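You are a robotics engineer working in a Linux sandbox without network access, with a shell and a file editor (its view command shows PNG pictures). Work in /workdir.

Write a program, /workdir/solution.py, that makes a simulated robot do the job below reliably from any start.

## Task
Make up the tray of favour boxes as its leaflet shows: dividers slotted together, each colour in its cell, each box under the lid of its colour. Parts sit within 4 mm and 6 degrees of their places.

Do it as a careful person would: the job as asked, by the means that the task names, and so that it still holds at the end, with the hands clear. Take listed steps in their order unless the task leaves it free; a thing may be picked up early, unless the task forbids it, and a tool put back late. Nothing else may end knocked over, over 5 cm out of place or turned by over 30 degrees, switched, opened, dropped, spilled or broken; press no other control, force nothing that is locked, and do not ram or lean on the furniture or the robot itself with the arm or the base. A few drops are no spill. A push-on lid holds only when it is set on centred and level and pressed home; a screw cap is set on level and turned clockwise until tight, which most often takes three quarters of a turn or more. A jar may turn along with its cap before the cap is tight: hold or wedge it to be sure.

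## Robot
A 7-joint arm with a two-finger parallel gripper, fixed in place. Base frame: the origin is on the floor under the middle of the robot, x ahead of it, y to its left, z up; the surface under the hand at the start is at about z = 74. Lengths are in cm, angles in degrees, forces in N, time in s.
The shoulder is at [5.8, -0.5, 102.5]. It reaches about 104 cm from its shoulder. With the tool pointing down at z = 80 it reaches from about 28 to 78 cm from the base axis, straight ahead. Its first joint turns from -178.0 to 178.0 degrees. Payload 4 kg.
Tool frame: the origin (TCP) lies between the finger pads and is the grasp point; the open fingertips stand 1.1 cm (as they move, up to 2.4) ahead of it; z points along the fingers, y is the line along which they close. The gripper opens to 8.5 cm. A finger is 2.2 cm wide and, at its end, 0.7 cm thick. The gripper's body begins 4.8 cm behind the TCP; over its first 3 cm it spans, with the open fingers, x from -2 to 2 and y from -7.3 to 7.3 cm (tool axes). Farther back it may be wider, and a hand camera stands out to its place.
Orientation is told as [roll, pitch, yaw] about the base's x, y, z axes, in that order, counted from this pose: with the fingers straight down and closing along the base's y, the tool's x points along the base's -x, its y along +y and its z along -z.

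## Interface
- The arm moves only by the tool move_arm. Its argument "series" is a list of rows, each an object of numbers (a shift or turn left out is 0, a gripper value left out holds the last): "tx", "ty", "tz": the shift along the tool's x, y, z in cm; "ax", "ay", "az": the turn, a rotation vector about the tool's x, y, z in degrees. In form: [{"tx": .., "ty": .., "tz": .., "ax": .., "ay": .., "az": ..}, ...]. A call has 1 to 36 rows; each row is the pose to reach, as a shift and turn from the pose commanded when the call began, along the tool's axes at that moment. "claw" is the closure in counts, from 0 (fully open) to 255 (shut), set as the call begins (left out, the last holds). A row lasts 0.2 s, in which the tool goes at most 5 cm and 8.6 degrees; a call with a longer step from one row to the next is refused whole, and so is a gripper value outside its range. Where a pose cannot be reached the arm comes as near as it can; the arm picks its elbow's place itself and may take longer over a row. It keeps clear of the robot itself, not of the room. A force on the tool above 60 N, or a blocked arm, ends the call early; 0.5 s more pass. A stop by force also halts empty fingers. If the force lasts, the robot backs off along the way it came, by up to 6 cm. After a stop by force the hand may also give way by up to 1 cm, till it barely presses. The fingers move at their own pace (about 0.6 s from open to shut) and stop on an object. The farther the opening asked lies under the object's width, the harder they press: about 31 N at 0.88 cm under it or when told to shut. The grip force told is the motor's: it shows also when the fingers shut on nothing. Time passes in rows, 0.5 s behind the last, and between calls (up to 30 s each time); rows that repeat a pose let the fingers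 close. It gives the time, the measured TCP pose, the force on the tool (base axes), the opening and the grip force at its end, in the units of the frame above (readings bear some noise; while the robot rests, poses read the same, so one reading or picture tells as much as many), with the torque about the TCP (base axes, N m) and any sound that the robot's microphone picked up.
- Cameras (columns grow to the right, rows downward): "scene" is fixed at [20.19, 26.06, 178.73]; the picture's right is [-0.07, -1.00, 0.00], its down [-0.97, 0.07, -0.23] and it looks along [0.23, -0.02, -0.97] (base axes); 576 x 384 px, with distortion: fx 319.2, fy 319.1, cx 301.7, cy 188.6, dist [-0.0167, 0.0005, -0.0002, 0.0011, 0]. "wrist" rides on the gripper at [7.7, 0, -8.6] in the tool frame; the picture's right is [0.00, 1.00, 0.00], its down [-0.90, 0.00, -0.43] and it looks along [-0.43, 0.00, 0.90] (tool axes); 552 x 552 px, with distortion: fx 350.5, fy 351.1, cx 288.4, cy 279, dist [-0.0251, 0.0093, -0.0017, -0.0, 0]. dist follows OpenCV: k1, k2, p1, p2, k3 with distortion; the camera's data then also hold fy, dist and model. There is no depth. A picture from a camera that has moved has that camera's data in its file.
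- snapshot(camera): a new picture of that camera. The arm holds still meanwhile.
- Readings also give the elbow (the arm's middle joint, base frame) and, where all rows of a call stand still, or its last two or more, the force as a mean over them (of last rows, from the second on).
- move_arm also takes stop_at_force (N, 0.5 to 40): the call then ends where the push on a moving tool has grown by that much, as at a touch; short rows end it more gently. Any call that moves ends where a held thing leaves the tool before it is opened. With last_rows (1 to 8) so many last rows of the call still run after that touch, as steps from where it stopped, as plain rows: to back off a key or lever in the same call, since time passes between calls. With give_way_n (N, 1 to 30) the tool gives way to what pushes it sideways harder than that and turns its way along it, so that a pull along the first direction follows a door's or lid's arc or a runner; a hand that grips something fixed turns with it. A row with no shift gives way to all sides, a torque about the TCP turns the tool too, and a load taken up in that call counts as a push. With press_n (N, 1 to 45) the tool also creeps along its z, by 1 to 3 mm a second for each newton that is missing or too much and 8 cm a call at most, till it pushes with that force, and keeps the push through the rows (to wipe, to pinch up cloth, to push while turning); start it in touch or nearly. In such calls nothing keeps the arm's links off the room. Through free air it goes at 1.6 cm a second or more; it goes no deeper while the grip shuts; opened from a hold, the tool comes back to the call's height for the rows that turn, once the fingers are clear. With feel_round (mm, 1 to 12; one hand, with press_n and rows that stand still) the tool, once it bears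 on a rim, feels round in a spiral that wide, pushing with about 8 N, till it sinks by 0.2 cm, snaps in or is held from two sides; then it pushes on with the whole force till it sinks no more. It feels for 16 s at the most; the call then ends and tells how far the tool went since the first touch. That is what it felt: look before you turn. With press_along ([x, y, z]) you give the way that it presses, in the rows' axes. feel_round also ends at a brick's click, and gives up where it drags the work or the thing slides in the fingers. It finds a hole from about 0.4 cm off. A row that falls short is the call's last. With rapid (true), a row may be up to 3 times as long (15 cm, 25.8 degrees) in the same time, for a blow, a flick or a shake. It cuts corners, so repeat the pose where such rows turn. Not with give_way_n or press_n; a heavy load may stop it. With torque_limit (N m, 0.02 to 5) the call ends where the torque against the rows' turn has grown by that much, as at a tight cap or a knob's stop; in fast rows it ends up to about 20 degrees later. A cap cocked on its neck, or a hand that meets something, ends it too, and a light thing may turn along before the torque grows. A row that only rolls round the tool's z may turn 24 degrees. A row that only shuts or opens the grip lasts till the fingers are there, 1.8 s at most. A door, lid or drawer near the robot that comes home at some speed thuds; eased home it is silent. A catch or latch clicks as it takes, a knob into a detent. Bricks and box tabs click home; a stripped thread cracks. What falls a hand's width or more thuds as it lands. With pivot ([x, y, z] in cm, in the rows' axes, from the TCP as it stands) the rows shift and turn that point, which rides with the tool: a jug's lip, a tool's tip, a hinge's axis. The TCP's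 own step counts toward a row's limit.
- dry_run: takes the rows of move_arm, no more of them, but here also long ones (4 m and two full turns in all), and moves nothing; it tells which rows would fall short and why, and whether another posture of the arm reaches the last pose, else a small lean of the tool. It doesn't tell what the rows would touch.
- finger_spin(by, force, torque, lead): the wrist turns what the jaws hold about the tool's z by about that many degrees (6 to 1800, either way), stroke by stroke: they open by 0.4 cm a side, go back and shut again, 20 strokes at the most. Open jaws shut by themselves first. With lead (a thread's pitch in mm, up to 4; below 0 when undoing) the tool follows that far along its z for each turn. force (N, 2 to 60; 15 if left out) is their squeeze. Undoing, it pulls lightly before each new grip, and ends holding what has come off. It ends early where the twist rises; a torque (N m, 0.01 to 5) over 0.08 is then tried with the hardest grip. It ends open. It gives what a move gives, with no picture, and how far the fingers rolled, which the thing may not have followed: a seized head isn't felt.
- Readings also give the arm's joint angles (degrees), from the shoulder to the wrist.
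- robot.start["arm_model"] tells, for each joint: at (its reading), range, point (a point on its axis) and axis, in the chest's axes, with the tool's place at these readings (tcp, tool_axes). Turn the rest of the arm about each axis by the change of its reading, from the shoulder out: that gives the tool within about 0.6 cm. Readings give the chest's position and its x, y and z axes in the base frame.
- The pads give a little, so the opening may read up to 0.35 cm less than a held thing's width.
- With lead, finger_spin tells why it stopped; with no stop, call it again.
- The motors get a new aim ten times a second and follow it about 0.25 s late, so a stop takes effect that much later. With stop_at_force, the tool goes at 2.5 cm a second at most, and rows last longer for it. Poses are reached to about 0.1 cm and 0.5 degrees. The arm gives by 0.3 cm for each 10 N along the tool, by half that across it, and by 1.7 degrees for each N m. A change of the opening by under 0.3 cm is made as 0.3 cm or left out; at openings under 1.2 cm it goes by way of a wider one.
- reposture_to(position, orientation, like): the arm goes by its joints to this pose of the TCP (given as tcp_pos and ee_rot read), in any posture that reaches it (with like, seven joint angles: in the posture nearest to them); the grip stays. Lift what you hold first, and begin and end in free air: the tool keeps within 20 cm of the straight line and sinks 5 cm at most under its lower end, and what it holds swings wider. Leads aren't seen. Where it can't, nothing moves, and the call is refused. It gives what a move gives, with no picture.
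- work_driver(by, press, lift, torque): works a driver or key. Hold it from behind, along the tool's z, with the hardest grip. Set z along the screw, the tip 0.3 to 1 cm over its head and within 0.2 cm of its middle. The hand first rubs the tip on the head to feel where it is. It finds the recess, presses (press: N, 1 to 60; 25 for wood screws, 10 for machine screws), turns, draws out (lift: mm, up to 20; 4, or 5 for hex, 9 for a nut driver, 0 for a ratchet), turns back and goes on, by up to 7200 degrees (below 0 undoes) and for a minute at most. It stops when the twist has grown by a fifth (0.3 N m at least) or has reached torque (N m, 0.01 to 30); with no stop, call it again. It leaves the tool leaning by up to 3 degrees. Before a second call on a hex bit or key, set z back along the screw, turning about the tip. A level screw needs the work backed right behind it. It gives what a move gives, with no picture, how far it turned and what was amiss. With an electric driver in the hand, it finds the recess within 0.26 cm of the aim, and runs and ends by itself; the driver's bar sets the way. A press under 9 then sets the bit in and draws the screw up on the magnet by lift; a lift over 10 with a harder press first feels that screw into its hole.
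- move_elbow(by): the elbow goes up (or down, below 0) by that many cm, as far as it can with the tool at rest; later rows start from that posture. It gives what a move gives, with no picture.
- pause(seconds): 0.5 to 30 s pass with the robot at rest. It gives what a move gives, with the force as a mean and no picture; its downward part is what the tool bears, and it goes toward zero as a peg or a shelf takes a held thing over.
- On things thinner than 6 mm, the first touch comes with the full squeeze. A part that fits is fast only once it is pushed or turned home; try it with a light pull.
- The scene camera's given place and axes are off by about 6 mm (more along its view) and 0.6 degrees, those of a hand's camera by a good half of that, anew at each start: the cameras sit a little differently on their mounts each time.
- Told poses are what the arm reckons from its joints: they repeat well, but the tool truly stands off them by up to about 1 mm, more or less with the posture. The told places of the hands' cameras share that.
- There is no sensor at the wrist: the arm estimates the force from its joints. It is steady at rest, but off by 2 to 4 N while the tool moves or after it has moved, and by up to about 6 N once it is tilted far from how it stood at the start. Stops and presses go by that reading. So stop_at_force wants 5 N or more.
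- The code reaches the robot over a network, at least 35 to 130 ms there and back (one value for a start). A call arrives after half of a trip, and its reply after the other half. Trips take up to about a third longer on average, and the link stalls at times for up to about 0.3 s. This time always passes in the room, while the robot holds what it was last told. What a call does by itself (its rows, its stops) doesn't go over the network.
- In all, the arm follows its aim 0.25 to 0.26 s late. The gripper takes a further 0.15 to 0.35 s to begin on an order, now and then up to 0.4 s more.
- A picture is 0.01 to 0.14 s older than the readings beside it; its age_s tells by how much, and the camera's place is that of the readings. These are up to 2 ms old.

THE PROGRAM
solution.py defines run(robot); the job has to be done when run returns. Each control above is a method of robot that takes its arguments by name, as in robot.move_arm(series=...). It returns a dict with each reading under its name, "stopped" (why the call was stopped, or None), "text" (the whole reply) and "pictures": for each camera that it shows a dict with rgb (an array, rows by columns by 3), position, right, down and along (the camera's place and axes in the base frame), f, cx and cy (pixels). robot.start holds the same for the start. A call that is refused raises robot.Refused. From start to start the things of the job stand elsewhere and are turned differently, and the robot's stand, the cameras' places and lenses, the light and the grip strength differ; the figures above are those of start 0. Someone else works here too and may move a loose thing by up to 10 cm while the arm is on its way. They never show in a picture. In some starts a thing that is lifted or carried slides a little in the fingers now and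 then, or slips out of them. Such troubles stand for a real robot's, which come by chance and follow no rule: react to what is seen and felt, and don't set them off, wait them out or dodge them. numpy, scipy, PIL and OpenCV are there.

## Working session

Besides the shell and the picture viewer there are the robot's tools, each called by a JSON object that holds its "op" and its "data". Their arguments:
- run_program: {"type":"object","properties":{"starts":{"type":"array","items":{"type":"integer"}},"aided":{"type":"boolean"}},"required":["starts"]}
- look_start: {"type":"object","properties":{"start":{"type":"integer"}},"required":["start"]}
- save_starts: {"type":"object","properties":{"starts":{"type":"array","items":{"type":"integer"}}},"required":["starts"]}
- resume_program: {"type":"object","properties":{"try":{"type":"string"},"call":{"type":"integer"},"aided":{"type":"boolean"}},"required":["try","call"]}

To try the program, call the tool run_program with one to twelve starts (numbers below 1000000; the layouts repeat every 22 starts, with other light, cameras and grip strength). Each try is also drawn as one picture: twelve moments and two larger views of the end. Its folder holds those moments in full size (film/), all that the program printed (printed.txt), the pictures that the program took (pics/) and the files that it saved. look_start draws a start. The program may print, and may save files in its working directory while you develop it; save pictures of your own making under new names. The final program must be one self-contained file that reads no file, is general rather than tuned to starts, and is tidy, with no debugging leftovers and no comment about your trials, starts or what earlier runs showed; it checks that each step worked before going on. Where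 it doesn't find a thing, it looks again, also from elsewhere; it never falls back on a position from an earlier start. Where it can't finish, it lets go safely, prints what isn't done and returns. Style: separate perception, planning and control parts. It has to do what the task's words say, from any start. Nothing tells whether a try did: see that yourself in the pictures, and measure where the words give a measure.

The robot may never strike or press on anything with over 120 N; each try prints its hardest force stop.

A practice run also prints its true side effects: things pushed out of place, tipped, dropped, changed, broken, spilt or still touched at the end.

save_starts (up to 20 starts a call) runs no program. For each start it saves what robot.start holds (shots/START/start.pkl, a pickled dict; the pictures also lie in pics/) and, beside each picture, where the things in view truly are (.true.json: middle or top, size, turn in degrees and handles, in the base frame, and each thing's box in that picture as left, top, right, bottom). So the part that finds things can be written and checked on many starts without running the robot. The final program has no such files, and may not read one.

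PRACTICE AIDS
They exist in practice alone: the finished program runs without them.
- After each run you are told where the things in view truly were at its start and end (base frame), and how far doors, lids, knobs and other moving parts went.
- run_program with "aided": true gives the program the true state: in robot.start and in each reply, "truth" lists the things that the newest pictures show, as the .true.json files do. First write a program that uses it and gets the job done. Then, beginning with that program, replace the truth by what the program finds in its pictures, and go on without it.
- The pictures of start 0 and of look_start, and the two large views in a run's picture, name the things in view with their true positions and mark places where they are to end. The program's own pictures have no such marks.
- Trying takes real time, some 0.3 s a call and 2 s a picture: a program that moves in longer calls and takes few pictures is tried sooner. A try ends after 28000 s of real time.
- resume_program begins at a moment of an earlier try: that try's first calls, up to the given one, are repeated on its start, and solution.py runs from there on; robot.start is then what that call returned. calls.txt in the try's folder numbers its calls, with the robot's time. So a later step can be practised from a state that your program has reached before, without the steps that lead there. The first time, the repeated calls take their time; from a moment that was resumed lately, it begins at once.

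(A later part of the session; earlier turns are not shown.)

```bash
cd /workdir && cat src/d_world.py src/e_plan.py src/f_control.py
```

```text
# ======================================================================================
# Perception: calibrating the hand's camera, and the map of the table
# ======================================================================================

UNCALIBRATED = (3.0, 3.0, 1.0, 1.0, 1.0, 20.0)


def symmetry(shape):
    return 90 if shape in (BOX, LID) else 180


def footprint(view):
    """Where the middle of the picture falls on the table."""
    ray = view.camera.R[:, 2]
    return view.camera.t + ray * (TABLE_Z - view.camera.t[2]) / ray[2]


def sweep(view, shapes, freedom=RESTING):
    """Sightings of the given shapes anywhere on the table in this picture."""
    return find_standing(view, shapes, footprint(view), 0.85 * (view.camera.t[2] - TABLE_Z), freedom)


def adjust(tracks, mount):
    """The mount error that makes all pictures agree on where the bodies stand.

    `tracks` lists, for each body, its sightings. Returns the mount, the bodies and the scatter (px).
    """
    firsts = [sightings[0].body for sightings in tracks]
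    marks = []
    for number, sightings in enumerate(tracks):
        for sighting in sightings:
            view, body, period = sighting.view, sighting.body, symmetry(sighting.body.shape)
            trace = Trace(view, body, (), 3)
            offset, found = trace.nearest_edges(1.0)
            twist = Pose(R=turn("z", period * round((body.pose.yaw - firsts[number].pose.yaw) / period)))
            marks.append((number, view, twist.apply(body.shape.points[trace.index]), trace.normals,
                          trace.pixels + offset[:, None] * trace.normals, trace.weights * found))
    weight = np.concatenate([mark[5] for mark in marks])

    def poses(x):
        return [Pose.flat(a, b, TABLE_Z, yaw) for a, b, yaw in x[6:].reshape(-1, 3)]

    def residuals(x):
        for view in {mark[1] for mark in marks}:
            view.set_mount(x[:6])
        placed = poses(x)
        return np.concatenate([((view.project(placed[number].apply(points)) - pixels) * normals).sum(1)
                               for number, view, points, normals, pixels, _ in marks])

    x = np.r_[mount, np.ravel([(*body.pose.t[:2], body.pose.yaw) for body in firsts])]
    base = residuals(x)
    jacobian = np.array([(residuals(x + 1e-3 * axis) - base) * 1e3 for axis in np.eye(len(x))]).T
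    for scale in (30, 10, 4, 2, 1, 0.6, 0.4, 0.4):
        error = residuals(x)
        robust = weight / (1 + (error / scale) ** 2)
        x = x - np.linalg.solve(jacobian.T @ (jacobian * robust[:, None]) + 0.1 * np.eye(len(x)),
                                jacobian.T @ (robust * error))
    scatter = float(np.median(np.abs(residuals(x)[weight > 0.5])))
    return x[:6], [Body(body.shape, pose) for body, pose in zip(firsts, poses(x))], scatter


def calibrate(views, sightings):
    """(mount, scatter) from rough sightings of the same things in pictures taken from several sides."""
    tracks = []
    for sighting in sorted(sightings, key=lambda s: -s.merit):
        same = [t for t in tracks if (t[0].body.shape, t[0].colour) == (sighting.body.shape, sighting.colour)]
        if not same:
            tracks.append([sighting])
        elif np.linalg.norm(same[0][0].body.middle - sighting.body.middle) < 2.5:
            same[0].append(sighting)
    mount, scatter = np.zeros(6), np.inf
    for reach in (0.4, 0.15, 0.1, None):
        tracks = [t for t in tracks if len(t) > 1]
        if len(tracks) < 3:
            return mount, np.inf
        mount, bodies, scatter = adjust(tracks, mount)
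        for view in views:
            view.set_mount(mount)
        if reach:
            tracks = [follow_through(views, body, reach, [b for b in bodies if b is not body]) for body in bodies]
    return mount, scatter


def follow_through(views, body, reach, others):
    """The good sightings of a body in those pictures that show it."""
    others = neighbours(body, others)
    sightings = [Sighting(view, track(view, body, reach, others, (1, 1, 0.05, 0.1, 0.1, 3), 1.5), others)
                 for view in views if view.shows(body.points()[::5]).mean() > 0.6]
    return [sighting for sighting in sightings if sighting.support > 0.6 and sighting.in_view > 0.5]


def neighbours(body, bodies, distance=8.0):
    """Those of the bodies that stand near enough to hide a part of this one."""
    return [other for other in bodies if other is not body
            and np.linalg.norm(other.middle - body.middle) < distance + (other.shape.size[0] + body.shape.size[0]) / 2]


def part_name(sighting):
    shape = sighting.body.shape
    if shape in (BOX, LID):
        return f"{sighting.colour} {'box' if shape is BOX else 'lid'}"
    return "tray" if shape is TRAY else "rack"


def confirm(sighting, views, others):
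    """How well all the pictures that show this place bear a sighting out."""
    merits = []
    for view in views:
        if view is sighting.view:
            merits.append(sighting.merit)
        elif view.shows(sighting.body.points()[::5], None, others).mean() > 0.8:
            again = Sighting(view, track(view, sighting.body, 0.25, others, turn_reach=2), others)
            merits.append(max(again.merit, 0) if again.colour == sighting.colour else 0.3 * again.support)
    return (sum(merits) + 0.2) / (len(merits) + 0.5)


class Table:
    """What is known of the things on the table, kept up to date from pictures."""

    def __init__(self):
        self.mount = np.zeros(6)
        self.parts = {}
        self.leaflet = None
        self.colour_plan = None
        self.ground = []

    def bodies(self, *but):
        return [body for name, body in self.parts.items() if name not in but]

    def screens(self, body, *but):
        """The bodies that may hide this one."""
        return neighbours(body, self.bodies(*but))

    def take_in(self, views, shapes=(TRAY, RACK, BOX, LID), wanted=None):
        """Enters the wanted things that the pictures show standing on the table; returns their names."""
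        screens = [self.leaflet] if self.leaflet else []
        sightings = []
        for sighting in sorted((s for view in views for s in sweep(view, shapes)), key=lambda s: -s.merit):
            name = part_name(sighting)
            repeated = any(name == part_name(s) and np.linalg.norm(s.body.middle - sighting.body.middle) < 0.5
                           for s in sightings)
            if not repeated and sighting.view.shows(sighting.body.middle[None], None, screens)[0]:
                sightings.append(sighting)
        rated = sorted(((confirm(s, views, screens), s) for s in sightings), key=lambda pair: -pair[0])
        found = {}
        for credit, sighting in rated:
            name = part_name(sighting)
            if name not in found and credit > 0.42 and not any(overlap(sighting.body, b) for b in found.values()):
                found[name] = sighting.body
        found = {name: body for name, body in found.items() if wanted is None or name in wanted}
        self.parts.update(found)
        self.ground += [body.pose.t[:2] for body in found.values()]
        return set(found)

    def take_in_dividers(self, view, wanted):
        """Enters the wanted dividers that stand in the rack; returns their names."""
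        rack = self.parts["rack"]
        if view.shows(rack.points()).mean() < 0.7:
            return set()
        sightings = sorted(find_racked(view, rack), key=lambda s: np.linalg.norm(s.body.middle - SHOULDER))
        found = {}
        for shape in (LONG, SHORT):
            names = [name for name in wanted if shape_of(name) is shape]
            bodies = [s.body for s in sightings if s.body.shape is shape]
            if len(bodies) == len(names):
                found.update(zip(names, bodies))
        self.parts.update(found)
        return set(found)

    def see(self, view, name, reach, held=(), freedom=RESTING):
        """Looks for a thing near its known place, and updates that; returns the sighting or None."""
        body = self.parts[name]
        others = self.screens(body, name) + list(held)
        sighting = Sighting(view, track(view, body, reach, others, freedom), others)
        note(name, sighting, body)
        if sighting.support < 0.6 or sighting.in_view < 0.25 or sighting.colour not in (None, paint_of(name)):
            return None
        self.parts[name] = sighting.body
        return sighting


def shape_of(name):
    return {"tray": TRAY, "rack": RACK, "box": BOX, "lid": LID}.get(name.split()[-1], LONG if "long" in name else SHORT)


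def paint_of(name):
    return name.split()[0] if shape_of(name) in (BOX, LID) else "brown"


def see_in_hand(view, body):
    """A sighting of a held body: it may have slid along the pads, or turned between them."""
    frame = Pose(view.hand.pose.apply([0, 0, 1.7]), view.hand.pose.R)
    freedom = (0.5, 0.1, 0.5, 0.4, 5.0, 0.4) if body.shape in (BOX, LID) else (0.3, 0.1, 0.02, 0.1, 0.2, 0.4)
    ranges = {0: 0.25, 1: 0.15} if body.shape in (BOX, LID) else {1: 0.15}
    sighting = Sighting(view, refine([view], search(view, body, ranges, (), frame), freedom, (), frame))
    if sighting.support < 0.8 and body.shape in (BOX, LID):
        slid = search(view, body, {0: 1.2, 2: 0.9, 4: 14}, (), frame)
        slid = Sighting(view, refine([view], search(view, slid, {0: 0.1, 1: 0.15, 2: 0.1}, (), frame), freedom, (), frame))
        sighting = max(sighting, slid, key=lambda s: s.support)
    return sighting


# ======================================================================================
# Planning: tool poses, reach and clearance
# ======================================================================================

WRIST_LENGTH = 30.94    # from the wrist's bend to the TCP
REACH = (26.0, 72.3)    # of the wrist's bend, from the shoulder
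WRIST_LIMIT = 160.0
CRUISE_Z = TABLE_Z + 6.0
PACE = 4.0    # cm a row
TOP_GRIP = {BOX: 0.9, LID: 0.7}    # how far the fingertips reach down the part's sides
LID_SEAT = 2.65    # of a lid's lower edge, over its box's foot


def tool_pose(position, heading, pitch=0.0, roll=0.0):
    """Fingers down, the camera looking toward `heading`; pitch swings the tips that way too."""
    return Pose(position, turn("z", heading) @ turn("y", -pitch) @ turn("x", roll) @ TOOL_DOWN)


def tool_angles(pose):
    heading, pitch, roll = Rotation.from_matrix(pose.R @ TOOL_DOWN).as_euler("ZYX", degrees=True)
    return np.array([heading, -pitch, roll])


def azimuth(point):
    return bearing(point - SHOULDER)


def radius(point):
    return float(np.linalg.norm((point - SHOULDER)[:2]))


def around(azimuth_, radius_, z):
    return np.r_[SHOULDER[:2] + radius_ * turn("z", azimuth_)[:2, 0], z]


def wrist_turn(pose):
    """Roughly the last joint's angle at this pose: 0 with the camera on the side away from the robot."""
    return wrap(tool_angles(pose)[0] - azimuth(pose.t) + 180)


def reachable(pose, allowance=0.0):
    return REACH[0] < np.linalg.norm(pose.apply([0, 0, -WRIST_LENGTH]) - SHOULDER) < REACH[1] + allowance


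def path_between(start, goal, start_turn, pace):
    """Poses along a straight line, turning the way round that keeps the last joint off its stop."""
    a, b = tool_angles(start), tool_angles(goal)
    a[0] = azimuth(start.t) + start_turn - 180
    b[0] = azimuth(goal.t) + wrist_turn(goal) - 180
    if abs(wrap(b[0] - a[0])) < 25:
        b[0] = a[0] + wrap(b[0] - a[0])
    count = int(np.ceil(1.3 * max(np.linalg.norm(goal.t - start.t) / pace, np.linalg.norm(b - a) / 7.5, 0.1)))
    share = np.arange(1, count + 1) / count
    share -= 0.3 * np.sin(2 * np.pi * share) / (2 * np.pi)
    return [tool_pose(start.t + k * (goal.t - start.t), *(a + k * (b - a))) for k in share]


def survey_poses():
    """Poses high over the table, from which the hand's camera covers all that the arm can reach."""
    inner = [tool_pose(around(a, 50, TABLE_Z + 34), a - 180) for a in (70, 35, 0)]
    outer = [tool_pose(around(a, 66, TABLE_Z + 34), a - 180, -14) for a in (-20, 7, 34, 61)]
    return inner + outer


def leaflet_poses(rack):
    """Poses from which the camera faces the leaflet, which stands beyond the rack."""
    turns = [azimuth(rack.middle) + extra for extra in (-8, -28, 12, 32)]
    return [tool_pose(around(a, 66, TABLE_Z + 34), a - 180, -35) for a in turns]


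def calibration_poses(tray):
    """Poses round the tray: turning the camera about the tool shows how it truly sits."""
    return [tool_pose(np.r_[tray.middle[:2], TABLE_Z + height], azimuth(tray.middle) + extra)
            for extra, height in ((-315, 18), (-225, 11), (-135, 18), (-45, 11))]


def clearance(pose, opening, obstacles):
    """The least distance between the hand at this pose and the obstacles."""
    hand = Body(hand_shape(opening, with_camera=True), pose)
    return min(hand.distance(obstacle.points()) for obstacle in obstacles)


def lowest_point(pose, opening, held=None):
    corners = [Body(hand_shape(opening), pose).corners()]
    if held:
        corners.append(Body(held.shape, pose @ held.pose).corners())
    return np.vstack(corners)[:, 2].min()


def aloft(pose, opening, held=None):
    """The pose, raised if need be till the hand and its load pass over all the parts."""
    return pose.raised(max(CRUISE_Z - lowest_point(pose, opening, held), 0))


def drawn_in(pose, limit):
    """The pose with an upright tool, no farther out than the limit."""
    return tool_pose(around(azimuth(pose.t), min(radius(pose.t), limit), pose.t[2]), tool_angles(pose)[0])


def route(start, goal, start_turn, opening, held, leaflet):
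    """A path between two poses that are aloft: within reach, and clear of the leaflet."""
    best = (-np.inf, None)
    for limit in (None, 68, 60, 52, 44):
        stations = [aloft(drawn_in(pose, limit), opening, held) for pose in (start, goal)] if limit else []
        path, turn_ = [start], start_turn
        for station in stations + [goal]:
            path += path_between(path[-1], station, turn_, PACE)
            turn_ = wrist_turn(station)
        rise = max(CRUISE_Z - 0.3 - lowest_point(pose, opening, held) for pose in path)
        if rise > 0:
            path = [pose.raised(rise) for pose in path] + [goal.raised(rise), goal]
        room = min([clearance(pose, opening, [leaflet]) for pose in path]) if leaflet else np.inf
        ends = min(clearance(pose, opening, [leaflet]) for pose in (start, goal)) if leaflet else np.inf
        merit = min(room, 2.5) - 10 * (not all(reachable(pose, 0.8) for pose in path[1:]))
        if merit >= min(ends - 0.2, 2.5):
            return path[1:]
        best = max(best, (merit, path[1:]), key=lambda pair: pair[0])
    return best[1]


class Grip:
    """A way to take a part: the tool's pose, the part's width in the jaws, and their opening before."""

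    def __init__(self, body, spot, heading, depth, pitch=0.0, roll=0.0):
        self.width = body.shape.size[1]
        self.opening = self.width + 1.3
        self.leans = abs(pitch) > 0
        tip = body.pose.apply([spot, 0, body.shape.size[2] - depth])
        self.pose = tool_pose(tip, heading, pitch, roll) @ Pose((0, 0, -fingertip_reach(self.width)))


def grip_options(body):
    """For each heading of the tool, the grips in order of preference: upright first, then leaning."""
    shape, yaw = body.shape, body.pose.yaw
    if shape in (LONG, SHORT):
        spot = 0.0 if shape is LONG else 1.8
        rolls = [0] + [s * r for r in range(2, 15, 2) for s in (-1, 1)]
        return [[Grip(body, spot * side, yaw + extra, 1.3, roll=roll) for roll in rolls]
                for extra, side in ((0, 1), (180, -1))]
    return [[Grip(body, 0, yaw + extra, TOP_GRIP[shape])]
            + [Grip(body, 0, yaw + extra, min(shape.size[2] - 0.3 - 1.1 * np.sin(np.radians(lean)), 1.8), -lean)
               for lean in range(6, 55, 3)] for extra in (0, 90, 180, 270)]


def choose_grip(body, obstacles):
    """The grip with the most room for the hand and the least lean, or None."""
    rated = []
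    for options in grip_options(body):
        for grip in options:
            above = aloft(grip.pose, grip.opening, Body(body.shape, grip.pose.inverse() @ body.pose))
            if reachable(grip.pose) and reachable(above) and abs(wrist_turn(grip.pose)) < WRIST_LIMIT:
                room = min(clearance(pose, grip.opening, obstacles) for pose in (grip.pose, above))
                lean = 180 - grip.pose.tilt
                if room > 0.1:
                    rated.append((min(room, 0.8) - 0.5 * grip.leans - 0.01 * lean
                                  - 0.001 * abs(wrist_turn(grip.pose)), grip))
                    break
    return max(rated, key=lambda pair: pair[0])[1] if rated else None


def free_spot(body, ground, obstacles):
    """The nearest pose, within upright reach and between known things, where the body has room."""
    hull = cv2.convexHull(np.float32(ground))
    points = np.vstack([obstacle.points() for obstacle in obstacles])[:, :2]
    rated = []
    for a, r in itertools.product(np.arange(-40, 100, 2.0), np.arange(40, 67, 2.0)):
        spot = around(a, r, TABLE_Z)
        inside = all(cv2.pointPolygonTest(cv2.convexHull(np.float32(o.points()[:, :2])), spot[:2], False) < 0
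                     for o in obstacles if o.shape in (TRAY, RACK))
        if inside and cv2.pointPolygonTest(hull, spot[:2], False) > 0:
            room = np.linalg.norm(points - spot[:2], axis=1).min()
            rated.append((min(room, 7.0) - 0.03 * np.linalg.norm(spot - body.pose.t), spot))
    spot = max(rated, key=lambda pair: pair[0])[1]
    return Pose.flat(*spot, body.pose.yaw + azimuth(spot) - azimuth(body.pose.t))


def tray_frame(tray):
    """The tray's floor, with y toward the back row, which is the one farther from the robot."""
    yaw = tray.pose.yaw
    return Pose.flat(*tray.pose.t[:2], TABLE_Z + TRAY_WALL, yaw)


def assembly_steps(colour_plan):
    """(name, place in the tray's frame) in the leaflet's order: dividers, back row, front row, lids."""
    steps = [("long divider", Pose()),
             ("first short divider", Pose.flat(-CELL_PITCH / 2, 0, 0, 90)),
             ("second short divider", Pose.flat(CELL_PITCH / 2, 0, 0, 90))]
    cells = [(colour_plan[k], Pose(((k % 3 - 1) * CELL_PITCH, (0.5 - k // 3) * CELL_PITCH, 0)))
             for k in (0, 1, 2, 3, 5, 4)]
    steps += [(f"{colour} box", cell) for colour, cell in cells]
    return steps + [(f"{colour} lid", cell.raised(LID_SEAT)) for colour, cell in cells]


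def choose_release(held, place, opening, obstacles):
    """(the tool's pose, the height left to fall): as low as the fingers can go with the part over its place."""
    rated = []
    for extra in range(0, 360, symmetry(held.shape)):
        pose = place @ Pose(R=turn("z", extra)) @ held.pose.inverse()
        if abs(wrist_turn(pose)) < WRIST_LIMIT and reachable(pose.raised(6)):
            fall = next((h for h in np.arange(0, 2.5, 0.05)
                         if min(clearance(pose.raised(h), o, obstacles) for o in (opening, opening + 0.6)) > 0.12), 2.5)
            rated.append((fall + 0.001 * abs(wrist_turn(pose)), extra, fall))
    _, extra, fall = min(rated)
    return Pose(R=turn("z", extra)), fall


def crossing(place, long_divider):
    """A short divider's place, moved to meet the slot of the long one as that truly stands."""
    slots = long_divider.pose.apply([(s * CELL_PITCH / 2, 0, 0) for s in (-1, 1)])
    offset = min(place.local(slots), key=np.linalg.norm)
    return place @ Pose((np.clip(offset[0], -0.06, 0.06), np.clip(offset[1], -0.12, 0.12), 0))


def tip_in(shape, place):
    """A divider's stations on its way into the tray: one end dips in and meets the wall, then the other."""
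    rim, half = TRAY_HEIGHT - TRAY_WALL, shape.size[0] / 2
    dip = turn("y", np.degrees(0.4 / half))
    return [place @ Pose((x, 0, z), R) for x, z, R in (
        (-0.25, rim + 0.75, dip), (-0.25, rim - 0.05, dip), (0.12, rim - 0.05, dip),
        (0.12, rim - 0.5, np.eye(3)), (0, rim - 0.6, np.eye(3)))]


def inspection_poses(point, distance, leaflet):
    """Poses from which the camera sees a point from four sides, leaning out where the arm is too short."""
    bearing_ = azimuth(point)
    poses = []
    for extra in (-315, -225, -135, -45):
        for lean in (0, -8, 8, 16, 24, 32, 40, 48):
            R = turn("z", bearing_) @ turn("y", -lean) @ turn("z", extra) @ turn("y", -10) @ TOOL_DOWN
            pose = Pose(point - R @ (CAMERA_IN_TOOL + distance * SIGHT_LINE), R)
            if reachable(pose) and pose.t[2] > CRUISE_Z + 3 and clearance(pose, FULL_OPENING, [leaflet]) > 3:
                poses.append(pose)
                break
    return poses


# ======================================================================================
# Control: the arm and its gripper
# ======================================================================================


def claw_for(opening):
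    return int(np.clip(round(255 * (1 - opening / FULL_OPENING)), 0, 255))


class Arm:
    """Moves the tool to poses in the base frame, and keeps track of the pose last commanded."""

    def __init__(self, robot):
        self.robot = robot
        self.reading = robot.start
        self.aim = self.pose
        self.tool_in_camera = told_camera(robot.start["pictures"]["wrist"]).inverse() @ self.pose

    @property
    def pose(self):
        turned = Rotation.from_euler("xyz", self.reading["ee_rot"], degrees=True).as_matrix()
        return Pose(self.reading["tcp_pos"], turned @ TOOL_DOWN)

    @property
    def opening(self):
        return self.reading["grip_width"]

    @property
    def wrist_turn(self):
        turn_ = wrist_turn(self.aim)
        return turn_ + 360 * round((self.reading["joint angles"][6] - turn_) / 360)

    def follow(self, poses, **options):
        """Runs through the poses; returns why the arm stopped early, or None."""
        for first in range(0, len(poses), 20):
            part = poses[first:first + 20]
            rows = []
            for pose in part:
                step = self.aim.inverse() @ pose
                values = np.r_[step.t, Rotation.from_matrix(step.R).as_rotvec(degrees=True)]
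                rows.append(dict(zip(("tx", "ty", "tz", "ax", "ay", "az"), map(float, values))))
            self.reading = self.robot.move_arm(series=rows, **options)
            stopped = self.reading["stopped"]
            self.take_stock(part[-1], stopped)
            if stopped:
                return stopped
        return None

    def take_stock(self, asked, stopped):
        """Works out what is now commanded: what was asked, unless the readings say otherwise."""
        pose = self.pose
        slack = np.array([0.15, 0.15, 0.0 if stopped else 0.15 + 0.04 * abs(self.reading["wrist_force"][2])])
        position = pose.t + np.clip(asked.t - pose.t, -slack, slack)
        far = np.linalg.norm(asked.t[:2] - pose.t[:2]) > 0.5
        self.aim = Pose(pose.t if far else position, asked.R if asked.angle_to(pose) < 1.0 else pose.R)

    def move(self, goal, pace=PACE, **options):
        return self.follow(path_between(self.aim, goal, self.wrist_turn, pace), **options)

    def settle(self, goal, tolerance=0.035, tries=4):
        """Moves to the goal and corrects by the readings; returns the aim that brought it nearest."""
        aim = goal
        for _ in range(tries):
            self.move(aim)
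            error = (goal.t - self.pose.t) * [1, 1, 0]
            note('settle', error, self.pose.angle_to(goal))
            if np.linalg.norm(error) < tolerance:
                break
            aim = aim.shifted(0.6 * np.clip(error, -0.2, 0.2))
        return self.aim

    def lower(self, depth, step=0.2, force=5.0):
        """Goes straight down by that depth, or till it touches; returns how far it went."""
        start, top = self.aim, self.pose.t[2]
        count = int(np.ceil(depth / step))
        stopped = self.follow([start.raised(-depth * (k + 1) / count) for k in range(count)], stop_at_force=force)
        note('lower', round(depth, 2), round(top - self.pose.t[2], 2), stopped, self.reading['wrist_force'], self.pose.t - start.t)
        return top - self.pose.t[2]

    def feel(self, stations, step=0.15, force=5.0):
        """Goes slowly through the stations; returns False if it touched something on the way."""
        path = [self.aim]
        for station in stations:
            a, b = path[-1], station
            turning = Rotation.from_matrix(a.R.T @ b.R).as_rotvec()
            count = int(np.ceil(max(np.linalg.norm(b.t - a.t) / step, a.angle_to(b), 0.1)))
            path += [Pose(a.t + k * (b.t - a.t), a.R @ Rotation.from_rotvec(k * turning).as_matrix())
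                     for k in np.arange(1, count + 1) / count]
        return self.follow(path[1:], stop_at_force=force) is None

    def set_opening(self, width, rows=1):
        self.follow([self.aim] * rows, claw=claw_for(width))

    def picture(self):
        """(the hand camera's picture, the hand as a body)"""
        picture = self.robot.snapshot(camera="wrist")["pictures"]["wrist"]
        return picture, Body(hand_shape(self.opening), told_camera(picture) @ self.tool_in_camera)
```

```bash
cd /workdir && cat src/g_job.py dev/hooks.py dev/main_job.py dev/main_drop.py dev/build.sh
```

```text
# ======================================================================================
# The job
# ======================================================================================

SQUEEZE = 0.3    # how far under a part's width the jaws are driven
DIVIDERS = ("long divider", "first short divider", "second short divider")
LOOSE_PARTS = tuple(f"{colour} {kind}" for kind in ("box", "lid") for colour in COLOURS)


class Setback(Exception):
    """A step did not work out; it may be tried again."""


class Job:
    def __init__(self, robot):
        self.arm = Arm(robot)
        self.table = Table()
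        self.held = None    # the body in the fingers, in the tool's frame
        self.placed = []

    def look(self):
        return View(*self.arm.picture(), self.table.mount)

    def travel(self, goal, opening=None):
        """Rises clear of the parts, then goes to the goal (or to above it, if that is low)."""
        arm = self.arm
        start = aloft(arm.aim, arm.opening, self.held)
        if start.t[2] > arm.aim.t[2] + 0.3:
            arm.move(start, 2.0)
        width = arm.opening if opening is None else opening
        path = route(arm.aim, aloft(goal, width, self.held), arm.wrist_turn, width, self.held, self.table.leaflet)
        stopped = arm.follow(path, **({} if opening is None else {"claw": claw_for(opening)}))
        if stopped:
            raise Setback(f"the arm stopped on its way ({stopped})")

    def look_from(self, pose):
        self.travel(pose)
        return self.look()

    def survey(self):
        """Finds everything on the table, reads the leaflet and calibrates the camera."""
        table = self.table
        self.travel(Pose((*self.arm.aim.t[:2], TABLE_Z + 34), self.arm.aim.R), FULL_OPENING)
        views = [self.look_from(pose) for pose in survey_poses()]
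        rough = [sighting for view in views for sighting in sweep(view, (TRAY, BOX, LID), UNCALIBRATED)]
        tray = max((s for s in rough if s.body.shape is TRAY), key=lambda s: s.merit).body
        for pose in leaflet_poses(tray):
            view = self.look_from(pose)
            merit, board, plan = read_leaflet(view, around(azimuth(pose.t), 88, TABLE_Z), azimuth(pose.t) - 90)
            note('leaflet', merit, plan, board and board.t, board and board.yaw)
            if merit > 0.7:
                table.leaflet, table.colour_plan = Body(LEAFLET, board), plan
                break
        self.travel(tool_pose(np.r_[tray.middle[:2], TABLE_Z + 34], azimuth(tray.middle) - 180))
        near = [self.look_from(pose) for pose in calibration_poses(tray)]
        rough += [sighting for view in near for sighting in sweep(view, (TRAY, BOX, LID), UNCALIBRATED)]
        views += near
        table.mount, scatter = calibrate(views, rough)
        found = table.take_in(views)
        rack = table.parts["rack"]
        for view in sorted(views, key=lambda v: -unit(rack.middle - v.camera.t) @ v.camera.R[:, 2]):
            if len(table.take_in_dividers(view, DIVIDERS)) == 3:
                break
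        tray = table.parts["tray"]
        if tray.pose.R[:2, 1] @ (tray.middle - SHOULDER)[:2] < 0:
            table.parts["tray"] = Body(TRAY, tray.pose @ Pose(R=turn("z", 180)))
        note('survey', table.mount, scatter, len(table.parts))

    def obstacles(self, *but):
        return self.table.bodies(*but) + [self.table.leaflet]

    def fetch(self, name):
        """Takes a part into the fingers and lifts it; returns the grip that was used."""
        arm, table = self.arm, self.table
        if name not in table.parts:
            self.relocate(name)
        grip = choose_grip(table.parts[name], self.obstacles(name))
        self.travel(grip.pose, grip.opening)
        view = self.look()
        if not table.see(view, name, 0.6):
            self.relocate(name)
            raise Setback(f"the {name} was not where it had been")
        body = table.parts[name]
        grip = choose_grip(body, self.obstacles(name))
        self.travel(grip.pose)
        above = grip.pose.raised(min(arm.aim.t[2] - grip.pose.t[2], 2.0))
        arm.settle(above, 0.08, 2)
        if arm.lower(above.t[2] - grip.pose.t[2], 0.4) < above.t[2] - grip.pose.t[2] - 0.25:
            raise Setback(f"the fingers met something beside the {name}")
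        arm.set_opening(grip.width - SQUEEZE)
        note('gripped', name, arm.opening, arm.reading['gripper_force'])
        held = arm.pose.inverse() @ body.pose
        if body.shape in (LONG, SHORT):
            held = Pose(held.t * [1, 0, 1], turn("x", 180) @ turn("z", 180 * round(bearing(held.R[:, 0]) / 180)))
        self.held = Body(body.shape, held)
        arm.move(aloft(arm.aim, arm.opening, self.held), 1.5)
        self.check_hold(name, self.look())
        return grip

    def relocate(self, name):
        """Looks for a part that has moved: round its old place, then all over the table."""
        table = self.table
        old = table.parts.get(name, table.parts["tray"]).middle
        above = tool_pose(around(azimuth(old), min(radius(old) - 3, 66), TABLE_Z + 24), azimuth(old) - 180,
                          -max(0.0, 1.3 * (radius(old) - 66)))
        self.travel(above, FULL_OPENING)
        found = table.take_in([self.look()], (shape_of(name),), [name])
        if not found:
            found = table.take_in([self.look_from(pose) for pose in survey_poses()], (shape_of(name),), [name])
        note('relocated', name, found, old, found and table.parts[name].middle)
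        if not found:
            raise LookupError(name)

    def check_hold(self, name, view):
        """Measures the held part anew; returns it as a body in the base frame."""
        tool = view.hand.pose
        expected = Body(self.held.shape, tool @ self.held.pose)
        sighting = see_in_hand(view, expected)
        note('in hand', name, self.arm.opening, self.arm.reading['gripper_force'])
        note('in hand', sighting, expected)
        if sighting.support < 0.55:
            self.held = None
            raise Setback(f"the {name} has left the fingers")
        self.held = Body(self.held.shape, tool.inverse() @ sighting.body.pose)
        return sighting.body

    def place_of(self, name, place):
        parts = self.table.parts
        if shape_of(name) is LID:
            return parts[name.replace("lid", "box")].pose.raised(LID_SEAT)
        place = tray_frame(parts["tray"]) @ place
        return crossing(place, parts["long divider"]) if shape_of(name) is SHORT else place

    def line_up(self, name, place):
        """Looks at the held part and its place together; returns that place and the height left to fall."""
        arm, table = self.arm, self.table
        shape = self.held.shape
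        spin, fall = choose_release(self.held, self.place_of(name, place), arm.opening, self.obstacles(name))
        goal = self.place_of(name, place) @ spin @ self.held.pose.inverse()
        aside = 5.6 if shape in (BOX, LID) else 0.0
        view = self.look_from(goal @ Pose((-aside, 0, 0)))
        load = self.check_hold(name, view)
        for reference in {LID: [name.replace("lid", "box")], SHORT: ["tray", "long divider"]}.get(shape, ["tray"]):
            table.see(view, reference, 0.4, [load])
        spin, fall = choose_release(self.held, self.place_of(name, place), arm.opening, self.obstacles(name))
        return self.place_of(name, place) @ spin, fall

    def deliver_divider(self, name, place):
        arm, table = self.arm, self.table
        shape = self.held.shape
        table.parts.pop(name, None)
        target, _ = self.line_up(name, place)
        stations = [station @ self.held.pose.inverse() for station in tip_in(shape, target)]
        goal = target @ self.held.pose.inverse()
        offset = arm.settle(stations[0], 0.05, 3).t - stations[0].t
        self.check_hold(name, self.look())
        if not arm.feel([station.shifted(offset * [0.5, 0.5, 0]) for station in stations[1:]]):
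            raise Setback(f"the {name} caught on the tray")
        self.look()
        arm.lower(arm.aim.t[2] - goal.t[2], 0.15)
        left = arm.pose.t[2] - goal.t[2]
        note('placed', name, left, arm.pose.t - goal.t, arm.reading['wrist_force'])
        if left > 1.3:
            raise Setback(f"the {name} caught on its way in")
        self.held = None
        table.parts[name] = Body(shape, target)
        arm.set_opening(0.8, 5)
        self.look()
        arm.set_opening(2.0)
        self.look()
        arm.move(arm.aim.raised(2.5), 1.0)
        view = self.look_from(goal.raised(4) @ Pose((0, 4, 0)))
        if not table.see(view, name, 0.3):
            raise LookupError(f"the {name} does not stand in its place")

    def deliver(self, name, place):
        """Sets the held part into its place in the tray."""
        arm, table = self.arm, self.table
        shape = self.held.shape
        if shape in (LONG, SHORT):
            return self.deliver_divider(name, place)
        table.parts.pop(name, None)
        target, fall = self.line_up(name, place)
        goal = target @ self.held.pose.inverse()
        entry = (BOX_HEIGHT - LID_SEAT if shape is LID else TRAY_HEIGHT - TRAY_WALL) + 0.3
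        self.travel(goal)
        arm.settle(goal.raised(entry))
        self.check_hold(name, self.look())
        arm.lower(entry - fall + (0.1 if fall == 0 else 0), 0.15)
        left = arm.pose.t[2] - goal.t[2]
        note('placed', name, fall, left, arm.pose.t - goal.t)
        if left > fall + 0.25:
            raise Setback(f"the {name} caught on its way in")
        arm.set_opening(arm.opening + 0.9)
        self.held = None
        table.parts[name] = Body(shape, target)
        arm.move(arm.aim.raised(1.5), 1.0)
        view = self.look_from(goal.raised(3))
        table.see(view, name, 0.3, freedom=(1, 1, 1, 5, 5, 5))

    def bring_nearer(self, name):
        """Sets the held part down where the upright tool can take it again."""
        arm, table = self.arm, self.table
        spot = free_spot(table.parts[name], table.ground, self.obstacles(name))
        view = self.look_from(spot @ self.held.pose.inverse())
        self.check_hold(name, view)
        goal = spot @ self.held.pose.inverse()
        arm.move(goal.raised(1.0), 1.5)
        arm.lower(1.1)
        arm.set_opening(arm.opening + 1.3)
        table.parts[name] = Body(self.held.shape, spot)
        self.held = None
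        arm.move(arm.aim.raised(2.5), 1.0)

    def install(self, name, place):
        for _ in range(6):
            try:
                if not self.held and self.fetch(name).leans:
                    self.bring_nearer(name)
                    continue
                self.deliver(name, place)
                self.placed.append(name)
                return
            except Setback as setback:
                note('SETBACK', setback)
                if not self.held and name not in self.table.parts:
                    raise LookupError(name)
        raise LookupError(name)


# ---- dev hooks ----
import pickle, time, traceback
np.set_printoptions(precision=2, suppress=True, linewidth=200)
CALLS = []; NOTES = open('notes.txt', 'w'); BASE = 0
def note(*a):
    if len(a) == 3 and isinstance(a[1], Sighting):
        s, b = a[1], a[2]
        d = s.body.pose.t - b.pose.t
        rv = Rotation.from_matrix(s.body.pose.R @ b.pose.R.T).as_rotvec(degrees=True)
        a = (a[0], f'sup {s.support:.2f} view {s.in_view:.2f} {s.colour} mis {s.misfit:.1f} at', s.body.pose.t, f'yaw {s.body.pose.yaw:.1f} d', d, 'r', rv)
    print(f'[{BASE + len(CALLS)}]', *[round(float(x), 2) if isinstance(x, (float, np.floating)) else x for x in a], file=NOTES, flush=True)
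class Recorder:
    def __init__(self, robot):
        self._r = robot; self.start = robot.start; self.Refused = robot.Refused
    def __getattr__(self, name):
        def call(**k):
            r = getattr(self._r, name)(**k)
            CALLS.append((name, k, {a: b for a, b in r.items()}))
            if r.get('stopped'): note('STOP', name, r['stopped'])
            return r
        return call
def pack(job):
    t = job.table
    return dict(call=BASE + len(CALLS), mount=t.mount, parts={n: (b.pose.t, b.pose.R) for n, b in t.parts.items()}, plan=t.colour_plan, ground=list(t.ground),
                leaflet=t.leaflet and (t.leaflet.pose.t, t.leaflet.pose.R), placed=list(job.placed), tic=(job.arm.tool_in_camera.t, job.arm.tool_in_camera.R), aim=(job.arm.aim.t, job.arm.aim.R))
def unpack(job, s):
    t = job.table
    t.mount = s['mount']; t.parts = {n: Body(shape_of(n), Pose(*p)) for n, p in s['parts'].items()}; t.colour_plan = s['plan']; t.ground = s['ground']
    t.leaflet = Body(LEAFLET, Pose(*s['leaflet'])); job.placed = s['placed']; job.arm.tool_in_camera = Pose(*s['tic']); job.arm.aim = Pose(*s['aim'])
def run(robot):
    job = Job(Recorder(robot)); states = []
    try:
        job.survey()
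        for name, place in assembly_steps(job.table.colour_plan):
            states.append(pack(job)); note('=====', name)
            job.install(name, place)
        states.append(pack(job))
    except Exception as e:
        note(traceback.format_exc()); print('FAILED', repr(e)[:150])
    try:
        job.travel(job.arm.aim.raised(12)); job.look(); job.arm.robot.snapshot(camera='scene')
    except Exception as e:
        pass
    pickle.dump((CALLS, states), open('log.pkl', 'wb'))
def run(robot):
    job = Job(Recorder(robot)); arm = job.arm; table = job.table; cases = []
    rng = np.random.default_rng(int(abs(robot.start['tcp_pos'][1]) * 1000 + robot.start['tcp_pos'][0] * 100))
    mode = int(np.ravel(robot.start['pictures']['wrist']['rgb'])[:999].sum()) % 3
    def drop(name, place):
        grip = job.fetch(name); del table.parts[name]
        if place is None or shape_of(name) is LID and mode != 2:
            goal = Pose((*table.ground[rng.integers(len(table.ground))], 83), arm.aim.R); goal = drawn_in(goal, 62)
        else:
            target = tray_frame(table.parts['tray']) @ place
            spin, fall = choose_release(Body(job.held.shape, job.held.pose), target, arm.opening, job.obstacles(name))
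            goal = (target @ spin @ job.held.pose.inverse()).shifted(np.r_[rng.normal(0, 2, 2), 0])
        if rng.random() < 0.5 and shape_of(name) in (BOX, LID):
            goal = (goal @ Pose(R=turn('y', rng.uniform(-30, 45)))).raised(1)
        goal = aloft(goal, arm.opening, job.held)
        path = route(arm.aim, goal, arm.wrist_turn, arm.opening, job.held, table.leaflet)
        k = int(rng.choice([0, rng.integers(len(path)), len(path) - 4, len(path) - 1], p=[.15, .3, .25, .3]))
        k = max(k, 0)
        if k: arm.follow(path[:k])
        arm.follow(path[k:k + 4] if k else [arm.aim.raised(.3)], claw=claw_for(arm.opening + 1.0))
        point = np.r_[arm.pose.t[:2], TABLE_Z + 1]; job.held = None
        first = len(CALLS)
        arm.move(arm.aim.raised(5))
        for pose in inspection_poses(point, 28, table.leaflet):
            job.travel(pose, FULL_OPENING); job.look()
        cases.append(dict(name=name, point=point, state=pack(job), pics=[(c[2]['pictures']['wrist'], c[2].get('truth')) for c in CALLS[first:] if c[0] == 'snapshot']))
        for c in CALLS[:-1]: c[2]['pictures'] = {}
    try:
        job.survey()
        steps = assembly_steps(table.colour_plan)
        if mode == 0:
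            todo = [steps[0], steps[1], steps[2]] + [(n, None) for n, _ in (steps[k] for k in (3, 7, 9, 13, 12))]
        elif mode == 1:
            for s in steps[:2]: job.install(*s)
            todo = [steps[2]] + [steps[k] for k in (4, 7, 8, 6)] + [(steps[k][0], None) for k in (9, 13, 14)]
        else:
            for s in steps[:9]: job.install(*s)
            todo = [steps[k] for k in (9, 13, 11, 12, 10, 14)]
        for name, place in todo:
            try: drop(name, place)
            except Exception as e: note(traceback.format_exc()); job.held = None
    except Exception as e:
        note(traceback.format_exc()); print('FAILED', repr(e)[:150])
    print(mode, len(cases))
    pickle.dump(cases, open('cases.pkl', 'wb'))
#!/bin/bash
cd /workdir; cat src/[a-z]_*.py dev/hooks.py ${1:-dev/main_job.py} > solution.py; python -m py_compile solution.py && wc -l solution.py
```

```bash
cd /workdir && ls runs | tail -30 && ls runs/012_start6 && cat dev/lib.py dev/show.py dev/trace.py dev/cases.py dev/main_exp.py && head -c 5000 runs/012_start6/notes.txt
```

```text
007_start4
007_start5
007_start6
007_start7
007_start8
007_start9
008_start1
009_start1
010_start1
011_start0
011_start2
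011_start3
011_start4
011_start5
011_start6
012_start10
012_start11
012_start3
012_start5
012_start6
012_start7
012_start8
012_start9
013_start12
013_start13
013_start14
013_start15
013_start16
013_start17
013_start18
calls.txt
film
film.png
log.pkl
notes.txt
pics
printed.txt
solution.py
import pickle, json, glob, sys, os, numpy as np, cv2
np.set_printoptions(precision=3,suppress=True,linewidth=170)
for f in sorted(glob.glob('/workdir/src/*.py')): exec(compile(open(f).read(),f,'exec'))
def read_pose(r): return Pose(r['tcp_pos'],Rotation.from_euler('xyz',r['ee_rot'],degrees=True).as_matrix()@TOOL_DOWN)
def mkview(r,pic,mount=np.zeros(6)): return View(pic,Body(hand_shape(r['grip_width']),read_pose(r)),mount)
def draw(view,bodies,scale=2,others=None,hand=False):
    im=cv2.resize(np.clip(view.rgb,0,255).astype(np.uint8)[...,::-1],None,fx=scale,fy=scale,interpolation=cv2.INTER_CUBIC)
    for b in bodies:
        t=Trace(view,b,[o for o in (bodies if others is None else others) if o is not b],3)
        if not len(t.index): continue
        off,f=t.nearest_edges(1.0)
        for p,ok in zip(t.pixels,f&(abs(off)<.9)):
            cv2.circle(im,tuple(int(v) for v in np.round(((p+.5)*scale-.5)*16)),14,(0,255,0) if ok else (255,0,255),-1,cv2.LINE_AA,4)
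    if hand:
        u,v=np.meshgrid(np.arange(0,552,2.),np.arange(0,552,2.)); d=np.c_[(np.c_[u.ravel(),v.ravel()]-view.centre)/view.focal,np.ones(u.size)]
        m=view.hand.hides(view.camera.apply(d*30),view.camera.t,0.1).reshape(u.shape).astype(np.uint8)
        m=cv2.resize(m,im.shape[1::-1],interpolation=cv2.INTER_NEAREST)
        cv2.drawContours(im,cv2.findContours(m,cv2.RETR_LIST,cv2.CHAIN_APPROX_NONE)[0],-1,(0,255,255),1)
    return im
def sheet(ims,cols,out='/workdir/tmp/m1.png'):
    ims=list(ims)
    while len(ims)%cols: ims.append(ims[0]*0)
    cv2.imwrite(out,np.vstack([np.hstack(ims[i:i+cols]) for i in range(0,len(ims),cols)]))
def true_body(t): return Body(tshape(t["name"]),Pose.flat(t['centre'][0],t['centre'][1],t['foot_top_z'][0],t['yaw']))
def tshape(n): return TRAY if 'tray' in n else LID if 'lid' in n else BOX if 'box' in n else LONG if 'long' in n else SHORT if 'short' in n else RACK
def note(*a): pass
exec(open('/workdir/dev/lib.py').read())
def load(run):
    C,S=pickle.load(open(glob.glob(f'/workdir/runs/{run}/log.pkl')[0],'rb')); return C,S
def view_at(C,S,k,mount=None):
    base=S[0].get('base',0) if S else 0
    r=C[k-1-base][2]; prev=[c[2] for c in C[:k-base] if 'tcp_pos' in c[2]][-1]
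    return mkview(prev,r['pictures']['wrist'],S[0]['mount'] if S else np.zeros(6)),prev,r
if __name__=='__main__':
    C,S=load(sys.argv[1]); ims=[]
    for k in map(int,sys.argv[3:]):
        v,prev,r=view_at(C,S,k)
        im=np.ascontiguousarray(r['pictures']['wrist']['rgb'][...,::-1]); cv2.putText(im,str(k),(5,25),0,.8,(0,0,255),2); ims.append(im)
        if os.environ.get('T'): print(k,[(t['name'],t['centre'],t['yaw'],t['tilt']) for t in r.get('truth') or [] if os.environ['T'] in t['name']])
    sheet(ims,int(sys.argv[2]))
import pickle,sys,re,glob,numpy as np
run,a,b,pat=sys.argv[1],int(sys.argv[2]),int(sys.argv[3]),sys.argv[4]
C,S=pickle.load(open(f'/workdir/runs/{run}/log.pkl','rb'))
N={}
for l in open(f'/workdir/runs/{run}/notes.txt'):
    m=re.match(r'\[(\d+)\] (.*)',l)
    if m: N.setdefault(int(m[1]),[]).append(m[2])
last={}
for k in range(a,min(b,len(C))+1):
    for n in N.get(k,[]):
        if n.startswith(('settle','STOP','in hand '+'x')) or re.match(r'in hand [a-z ]+ \d\.\d+ \d+\.\d$',n): continue
        print(k,re.sub(r' +',' ',re.sub(r'stopped in row.*tool got','STOP',re.sub(r' mis \S+','',n)))[:125])
    r=C[k-1][2]
    if C[k-1][0]=='snapshot':
        t=[(t['name'].split()[0][0]+t['name'].split()[-1][0],*t['centre'],int(t['yaw']),t['tilt']) for t in r.get('truth') or [] if re.search(pat,t['name'])]
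        new=[x for x in t if x not in last]; last=set(t)|set(last)
        if new: print(k,'   TRUE',' '.join(str(x).replace(' ','').replace("'",'') for x in new))
exec(open('/workdir/dev/lib.py').read())
def true_name(n): return 'long slotted divider' if 'long' in n else 'short slotted divider' if 'short' in n else n.replace('box','favour box') if 'box' in n else n.replace('lid','favour box lid')
def all_cases():
    for f in sorted(glob.glob('/workdir/runs/*/cases.pkl')):
        for i,c in enumerate(pickle.load(open(f,'rb'))):
            c['id']=f.split('/')[-2][9:]+'.'+str(i)
            ts=[t for _,T in c['pics'] for t in T or [] if t['name']==true_name(c['name'])]
            known=[np.array(p[0]) for n,p in c['state']['parts'].items() if true_name(n)==true_name(c['name'])]
            ts=[t for t in ts if all(np.linalg.norm(np.array(t['centre'][:2])-k[:2])>.6 for k in known)]
            c['true']=min(ts,key=lambda t:np.linalg.norm(np.array(t['centre'])-c['point'])) if ts else None
            c['all']=ts
            yield c
def case_views(c):
    s=c['state']; return [View(p,Body(hand_shape(8.5),told_camera(p)@Pose(*s['tic'])),s['mount']) for p,_ in c['pics']]
def case_known(c): return [Body(shape_of(n),Pose(*p)) for n,p in c['state']['parts'].items()]
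if __name__=='__main__':
    for c in all_cases():
        t=c['true']; print(c['id'],c['name'][:11],len(c['pics']),t and (round(np.linalg.norm((np.array(t['centre'])-c['point'])[:2]),1),t['centre'][2],t['tilt']),end=' | ')
    print(t)
def run(robot):
    job = Job(Recorder(robot)); arm = job.arm; table = job.table
    states = pickle.load(open('/workdir/runs/008_start1/log.pkl', 'rb'))[1]
    unpack(job, states[14]); states = [pack(job)]
    def truth(n):
        r = CALLS[-1][2]
        return [(t['centre'], t['yaw'], t['tilt']) for t in r.get('truth', []) if t['name'] == n]
    try:
        name = 'blue lid'
        job.fetch(name); del table.parts[name]
        for off in (0.0, 0.06, -0.06, 0.12, -0.12, 0.18, -0.18, 0.26):
          for axis in (0, 1):
            note('=== offset', off, axis)
            target = table.parts['blue box'].pose.raised(LID_SEAT)
            spin, fall = choose_release(job.held, target, arm.opening, job.obstacles(name))
            goal = target @ spin @ job.held.pose.inverse()
            view = job.look_from(goal @ Pose((-5.6, 0, 0)))
            load = job.check_hold(name, view)
            table.see(view, 'blue box', 0.4, [load])
            target = table.parts['blue box'].pose.raised(LID_SEAT) @ spin
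            true_goal = target @ job.held.pose.inverse()
            goal = true_goal.shifted(-off * np.eye(3)[axis])
            job.travel(goal); arm.settle(goal.raised(1.95), 0.025, 5)
            went = arm.lower(1.95 - 0.85, 0.1); note('residual', arm.pose.t - true_goal.t, 'fall', fall)
    except Exception:
        print(traceback.format_exc())
    pickle.dump((CALLS, states), open('log.pkl', 'wb'))
[17] leaflet 0.89 ['red', 'yellow', 'green', 'pink', 'blue', 'white'] [67.56 54.17 75.2 ] -42.58
[27] survey [-0.07  0.02  0.04 -0.31 -0.03 -0.3 ] 0.35 17
[27] ===== long divider
[30] long divider sup 0.93 view 1.00 brown mis 0.6 at [65.77 42.44 75.  ] yaw 128.6 d [ 0.03 -0.05  0.  ] r [-0. -0. -0.]
[32] settle [-0.05  0.1   0.  ] 0.18
[33] settle [-0.01 -0.05 -0.  ] 0.1
[34] lower 2.0 1.98 None [0.5, 1.6, 0.9] [ 0.01 -0.01 -1.97]
[35] gripped long divider 0.4 35.6
[37] in hand long divider 0.4 35.5
[37] in hand sup 0.94 view 0.43 brown mis 0.5 at [65.79 42.41 80.08] yaw 128.6 d [-0.03 -0.04 -0.  ] r [-0.01 -0.01 -0.01]
[39] in hand long divider 0.4 36.1
[39] in hand sup 0.92 view 0.43 brown mis 0.6 at [50.53 30.8  79.97] yaw 135.2 d [-0.    0.01  0.  ] r [ 0.    0.   -0.09]
[39] tray sup 0.99 view 0.61 brown mis 0.2 at [50.59 30.77 73.99] yaw -44.5 d [-0.02  0.01 -0.  ] r [ 0.    0.   -0.07]
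[40] settle [-0.    0.03 -0.  ] 0.37
[41] in hand long divider 0.4 36.1
[41] in hand sup 0.96 view 0.43 brown mis 0.6 at [50.79 30.59 77.29] yaw 135.5 d [-0.   -0.01 -0.  ] r [0.01 0.01 0.04]
[44] lower 1.65 1.59 None [0.2, -0.9, -0.8] [ 0.   -0.01 -1.59]
[44] placed long divider 0.06 [ 0.   -0.01  0.06] [0.2, -0.9, -0.8]
[52] long divider sup 0.94 view 0.66 brown mis 0.5 at [50.6  30.83 74.25] yaw 135.6 d [0.01 0.07 0.  ] r [0.   0.   0.13]
[52] ===== first short divider
[54] first short divider sup 1.00 view 1.00 brown mis 0.6 at [59.86 37.69 75.  ] yaw 128.6 d [ 0.04 -0.03  0.  ] r [0. 0. 0.]
[56] settle [ 0.01  0.03 -0.  ] 0.22
[57] lower 2.0 2.06 None [-0.4, 1.4, -0.7] [-0.04 -0.04 -2.02]
[58] gripped first short divider 0.4 36.0
[60] in hand first short divider 0.4 35.8
[60] in hand sup 0.83 view 0.54 brown mis 0.5 at [59.81 37.69 80.04] yaw 128.5 d [-0.05 -0.01 -0.  ] r [ 0.03  0.03 -0.22]
[62] in hand first short divider 0.4 36.2
[62] in hand sup 0.93 view 0.54 brown mis 0.6 at [48.62 32.74 80.03] yaw -134.5 d [-0.01  0.   -0.  ] r [-0.03  0.03  0.11]
[62] tray sup 0.99 view 0.82 brown mis 0.2 at [50.61 30.79 74.01] yaw -44.5 d [0.02 0.02 0.01] r [-0.   -0.    0.09]
[62] long divider sup 0.99 view 1.00 brown mis 0.5 at [50.61 30.79 74.25] yaw 135.6 d [ 0.01 -0.05  0.  ] r [-0. -0. -0.]
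[63] settle [-0.1  -0.01 -0.  ] 0.19
[64] settle [ 0.07 -0.03  0.  ] 0.06
[65] settle [ 0.05 -0.02 -0.  ] 0.16
[66] in hand first short divider 0.4 36.5
[66] in hand sup 1.00 view 0.54 brown mis 0.5 at [48.77 32.9  77.26] yaw -134.5 d [ 0.01 -0.01 -0.  ] r [-0.03  0.02  0.09]
[69] lower 1.65 1.63 None [-1.2, 1.7, -0.2] [-0.01  0.01 -1.64]
[69] placed first short divider 0.01 [-0.01 -0.    0.01] [-1.2, 1.7, -0.2]
[77] first short divider sup 0.99 view 0.83 brown mis 0.5 at [48.62 32.76 74.25] yaw -134.4 d [-0.04  0.06 -0.  ] r [-0.    0.    0.09]
[77] ===== second short divider
[79] second short divider sup 1.00 view 1.00 brown mis 0.5 at [62.79 40.09 75.  ] yaw 128.7 d [ 0.01 -0.03 -0.  ] r [-0.   -0.   -0.01]
[81] settle [-0.03  0.01 -0.  ] 0.11
[82] lower 2.0 2.09 None [-0.2, 0.4, 0.5] [ 0.09 -0.04 -1.99]
[83] gripped second short divider 0.4 36.3
[85] in hand second short divider 0.4 36.3
[85] in hand sup 1.00 view 0.54 brown mis 0.4 at [62.77 40.1  79.94] yaw 128.8 d [ 0.   -0.07  0.  ] r [0.02 0.02 0.12]
[87] in hand second short divider 0.4 36.0
[87] in hand sup 0.87 view 0.54 brown mis 0.6 at [52.59 28.92 80.03] yaw -134.5 d [-0. -0. -0.] r [-0.04  0.04 -0.13]
[87] tray sup 0.97 view 0.86 brown mis 0.2 at [50.53 30.77 74.01] yaw -44.3 d [-0.08 -0.01  0.  ] r [ 0.   -0.    0.14]
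[87] long divider sup 0.99 view 1.00 brown mis 0.5 at [50.51 30.77 74.26] yaw 135.7 d [-0.1  -0.01  0.  ] r [0.   0.   0.16]
[88] settle [-0.02 -0.   -0.  ] 0.29
[89] in hand second short divider 0.4 36.1
[89] in hand sup 1.00 view 0.54 brown mis 0.6 at [52.62 29.03 77.25] yaw -134.5 d [ 0.   -0.01 -0.  ] r [-0.03  0.03 -0.03]
[92] lower 1.65 1.66 None [-0.1, 0.4, 0.6] [-0.01 -0.01 -1.61]
[92] placed second short divider 0.04 [-0.01 -0.01  0.04] [-0.1, 0.4, 0.6]
[100] second short divider sup 1.00 view 0.85 brown mis 0.5 at [52.46 28.93 74.25] yaw -134.7 d [-0.01  0.06 -0.  ] r [-0.    0.   -0.38]
[100] ===== red box
[102] red box sup 0.95 view 1.00 red mis 0.6 at [46.87 63.49 74.  ] yaw 39.1 d [ 0.05 -0.05  0.  ] r [ 0.   -0.   -0.05]
[104] settle [-0.03 -0.01 -0.  ] 0.16
[105] lower 2.0 2.14 None [-1.2, 0.4, 0.7] [ 0.05 -0.01 -2.08]
[106] gripped red box 4.76 10.5
[108] in hand red box 4.76 11.0
[108] in hand sup 0.97 view 0.78 red mis 0.8 at [46.91 63.41 79.9 ] yaw 39.2 d [ 0.04 -0.07 -0.04] r [ 0.01 -0.06  0.04]
[110] in hand red box 4.76 10.6
[110] in hand sup 0.93 view 0.78 red mis 0.7 at [44.87 53.34 79.97] yaw 36.1 d [-0. -0. -0.] r [-0.01  0.02 -0.01]
[112] lower 1.1 1.01 None [0.8, 0.2, 2.1] [-0.01 -0.02 -1.02]
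[117] red box sup 0.97 view 1.00 red mis 0.7 at [44.79 53.42 73.99] yaw 36.1 d [-0.    0.03 -0.01] r [ 0.   -0.    0.18]
[119] settle [-0.06 -0.02 -0.  ] 0.31
[120] lower 2.0 1.96 None [-0.1, 0.6, -1.1] [ 0.04  0.03 -1.94]
[121] gri
```

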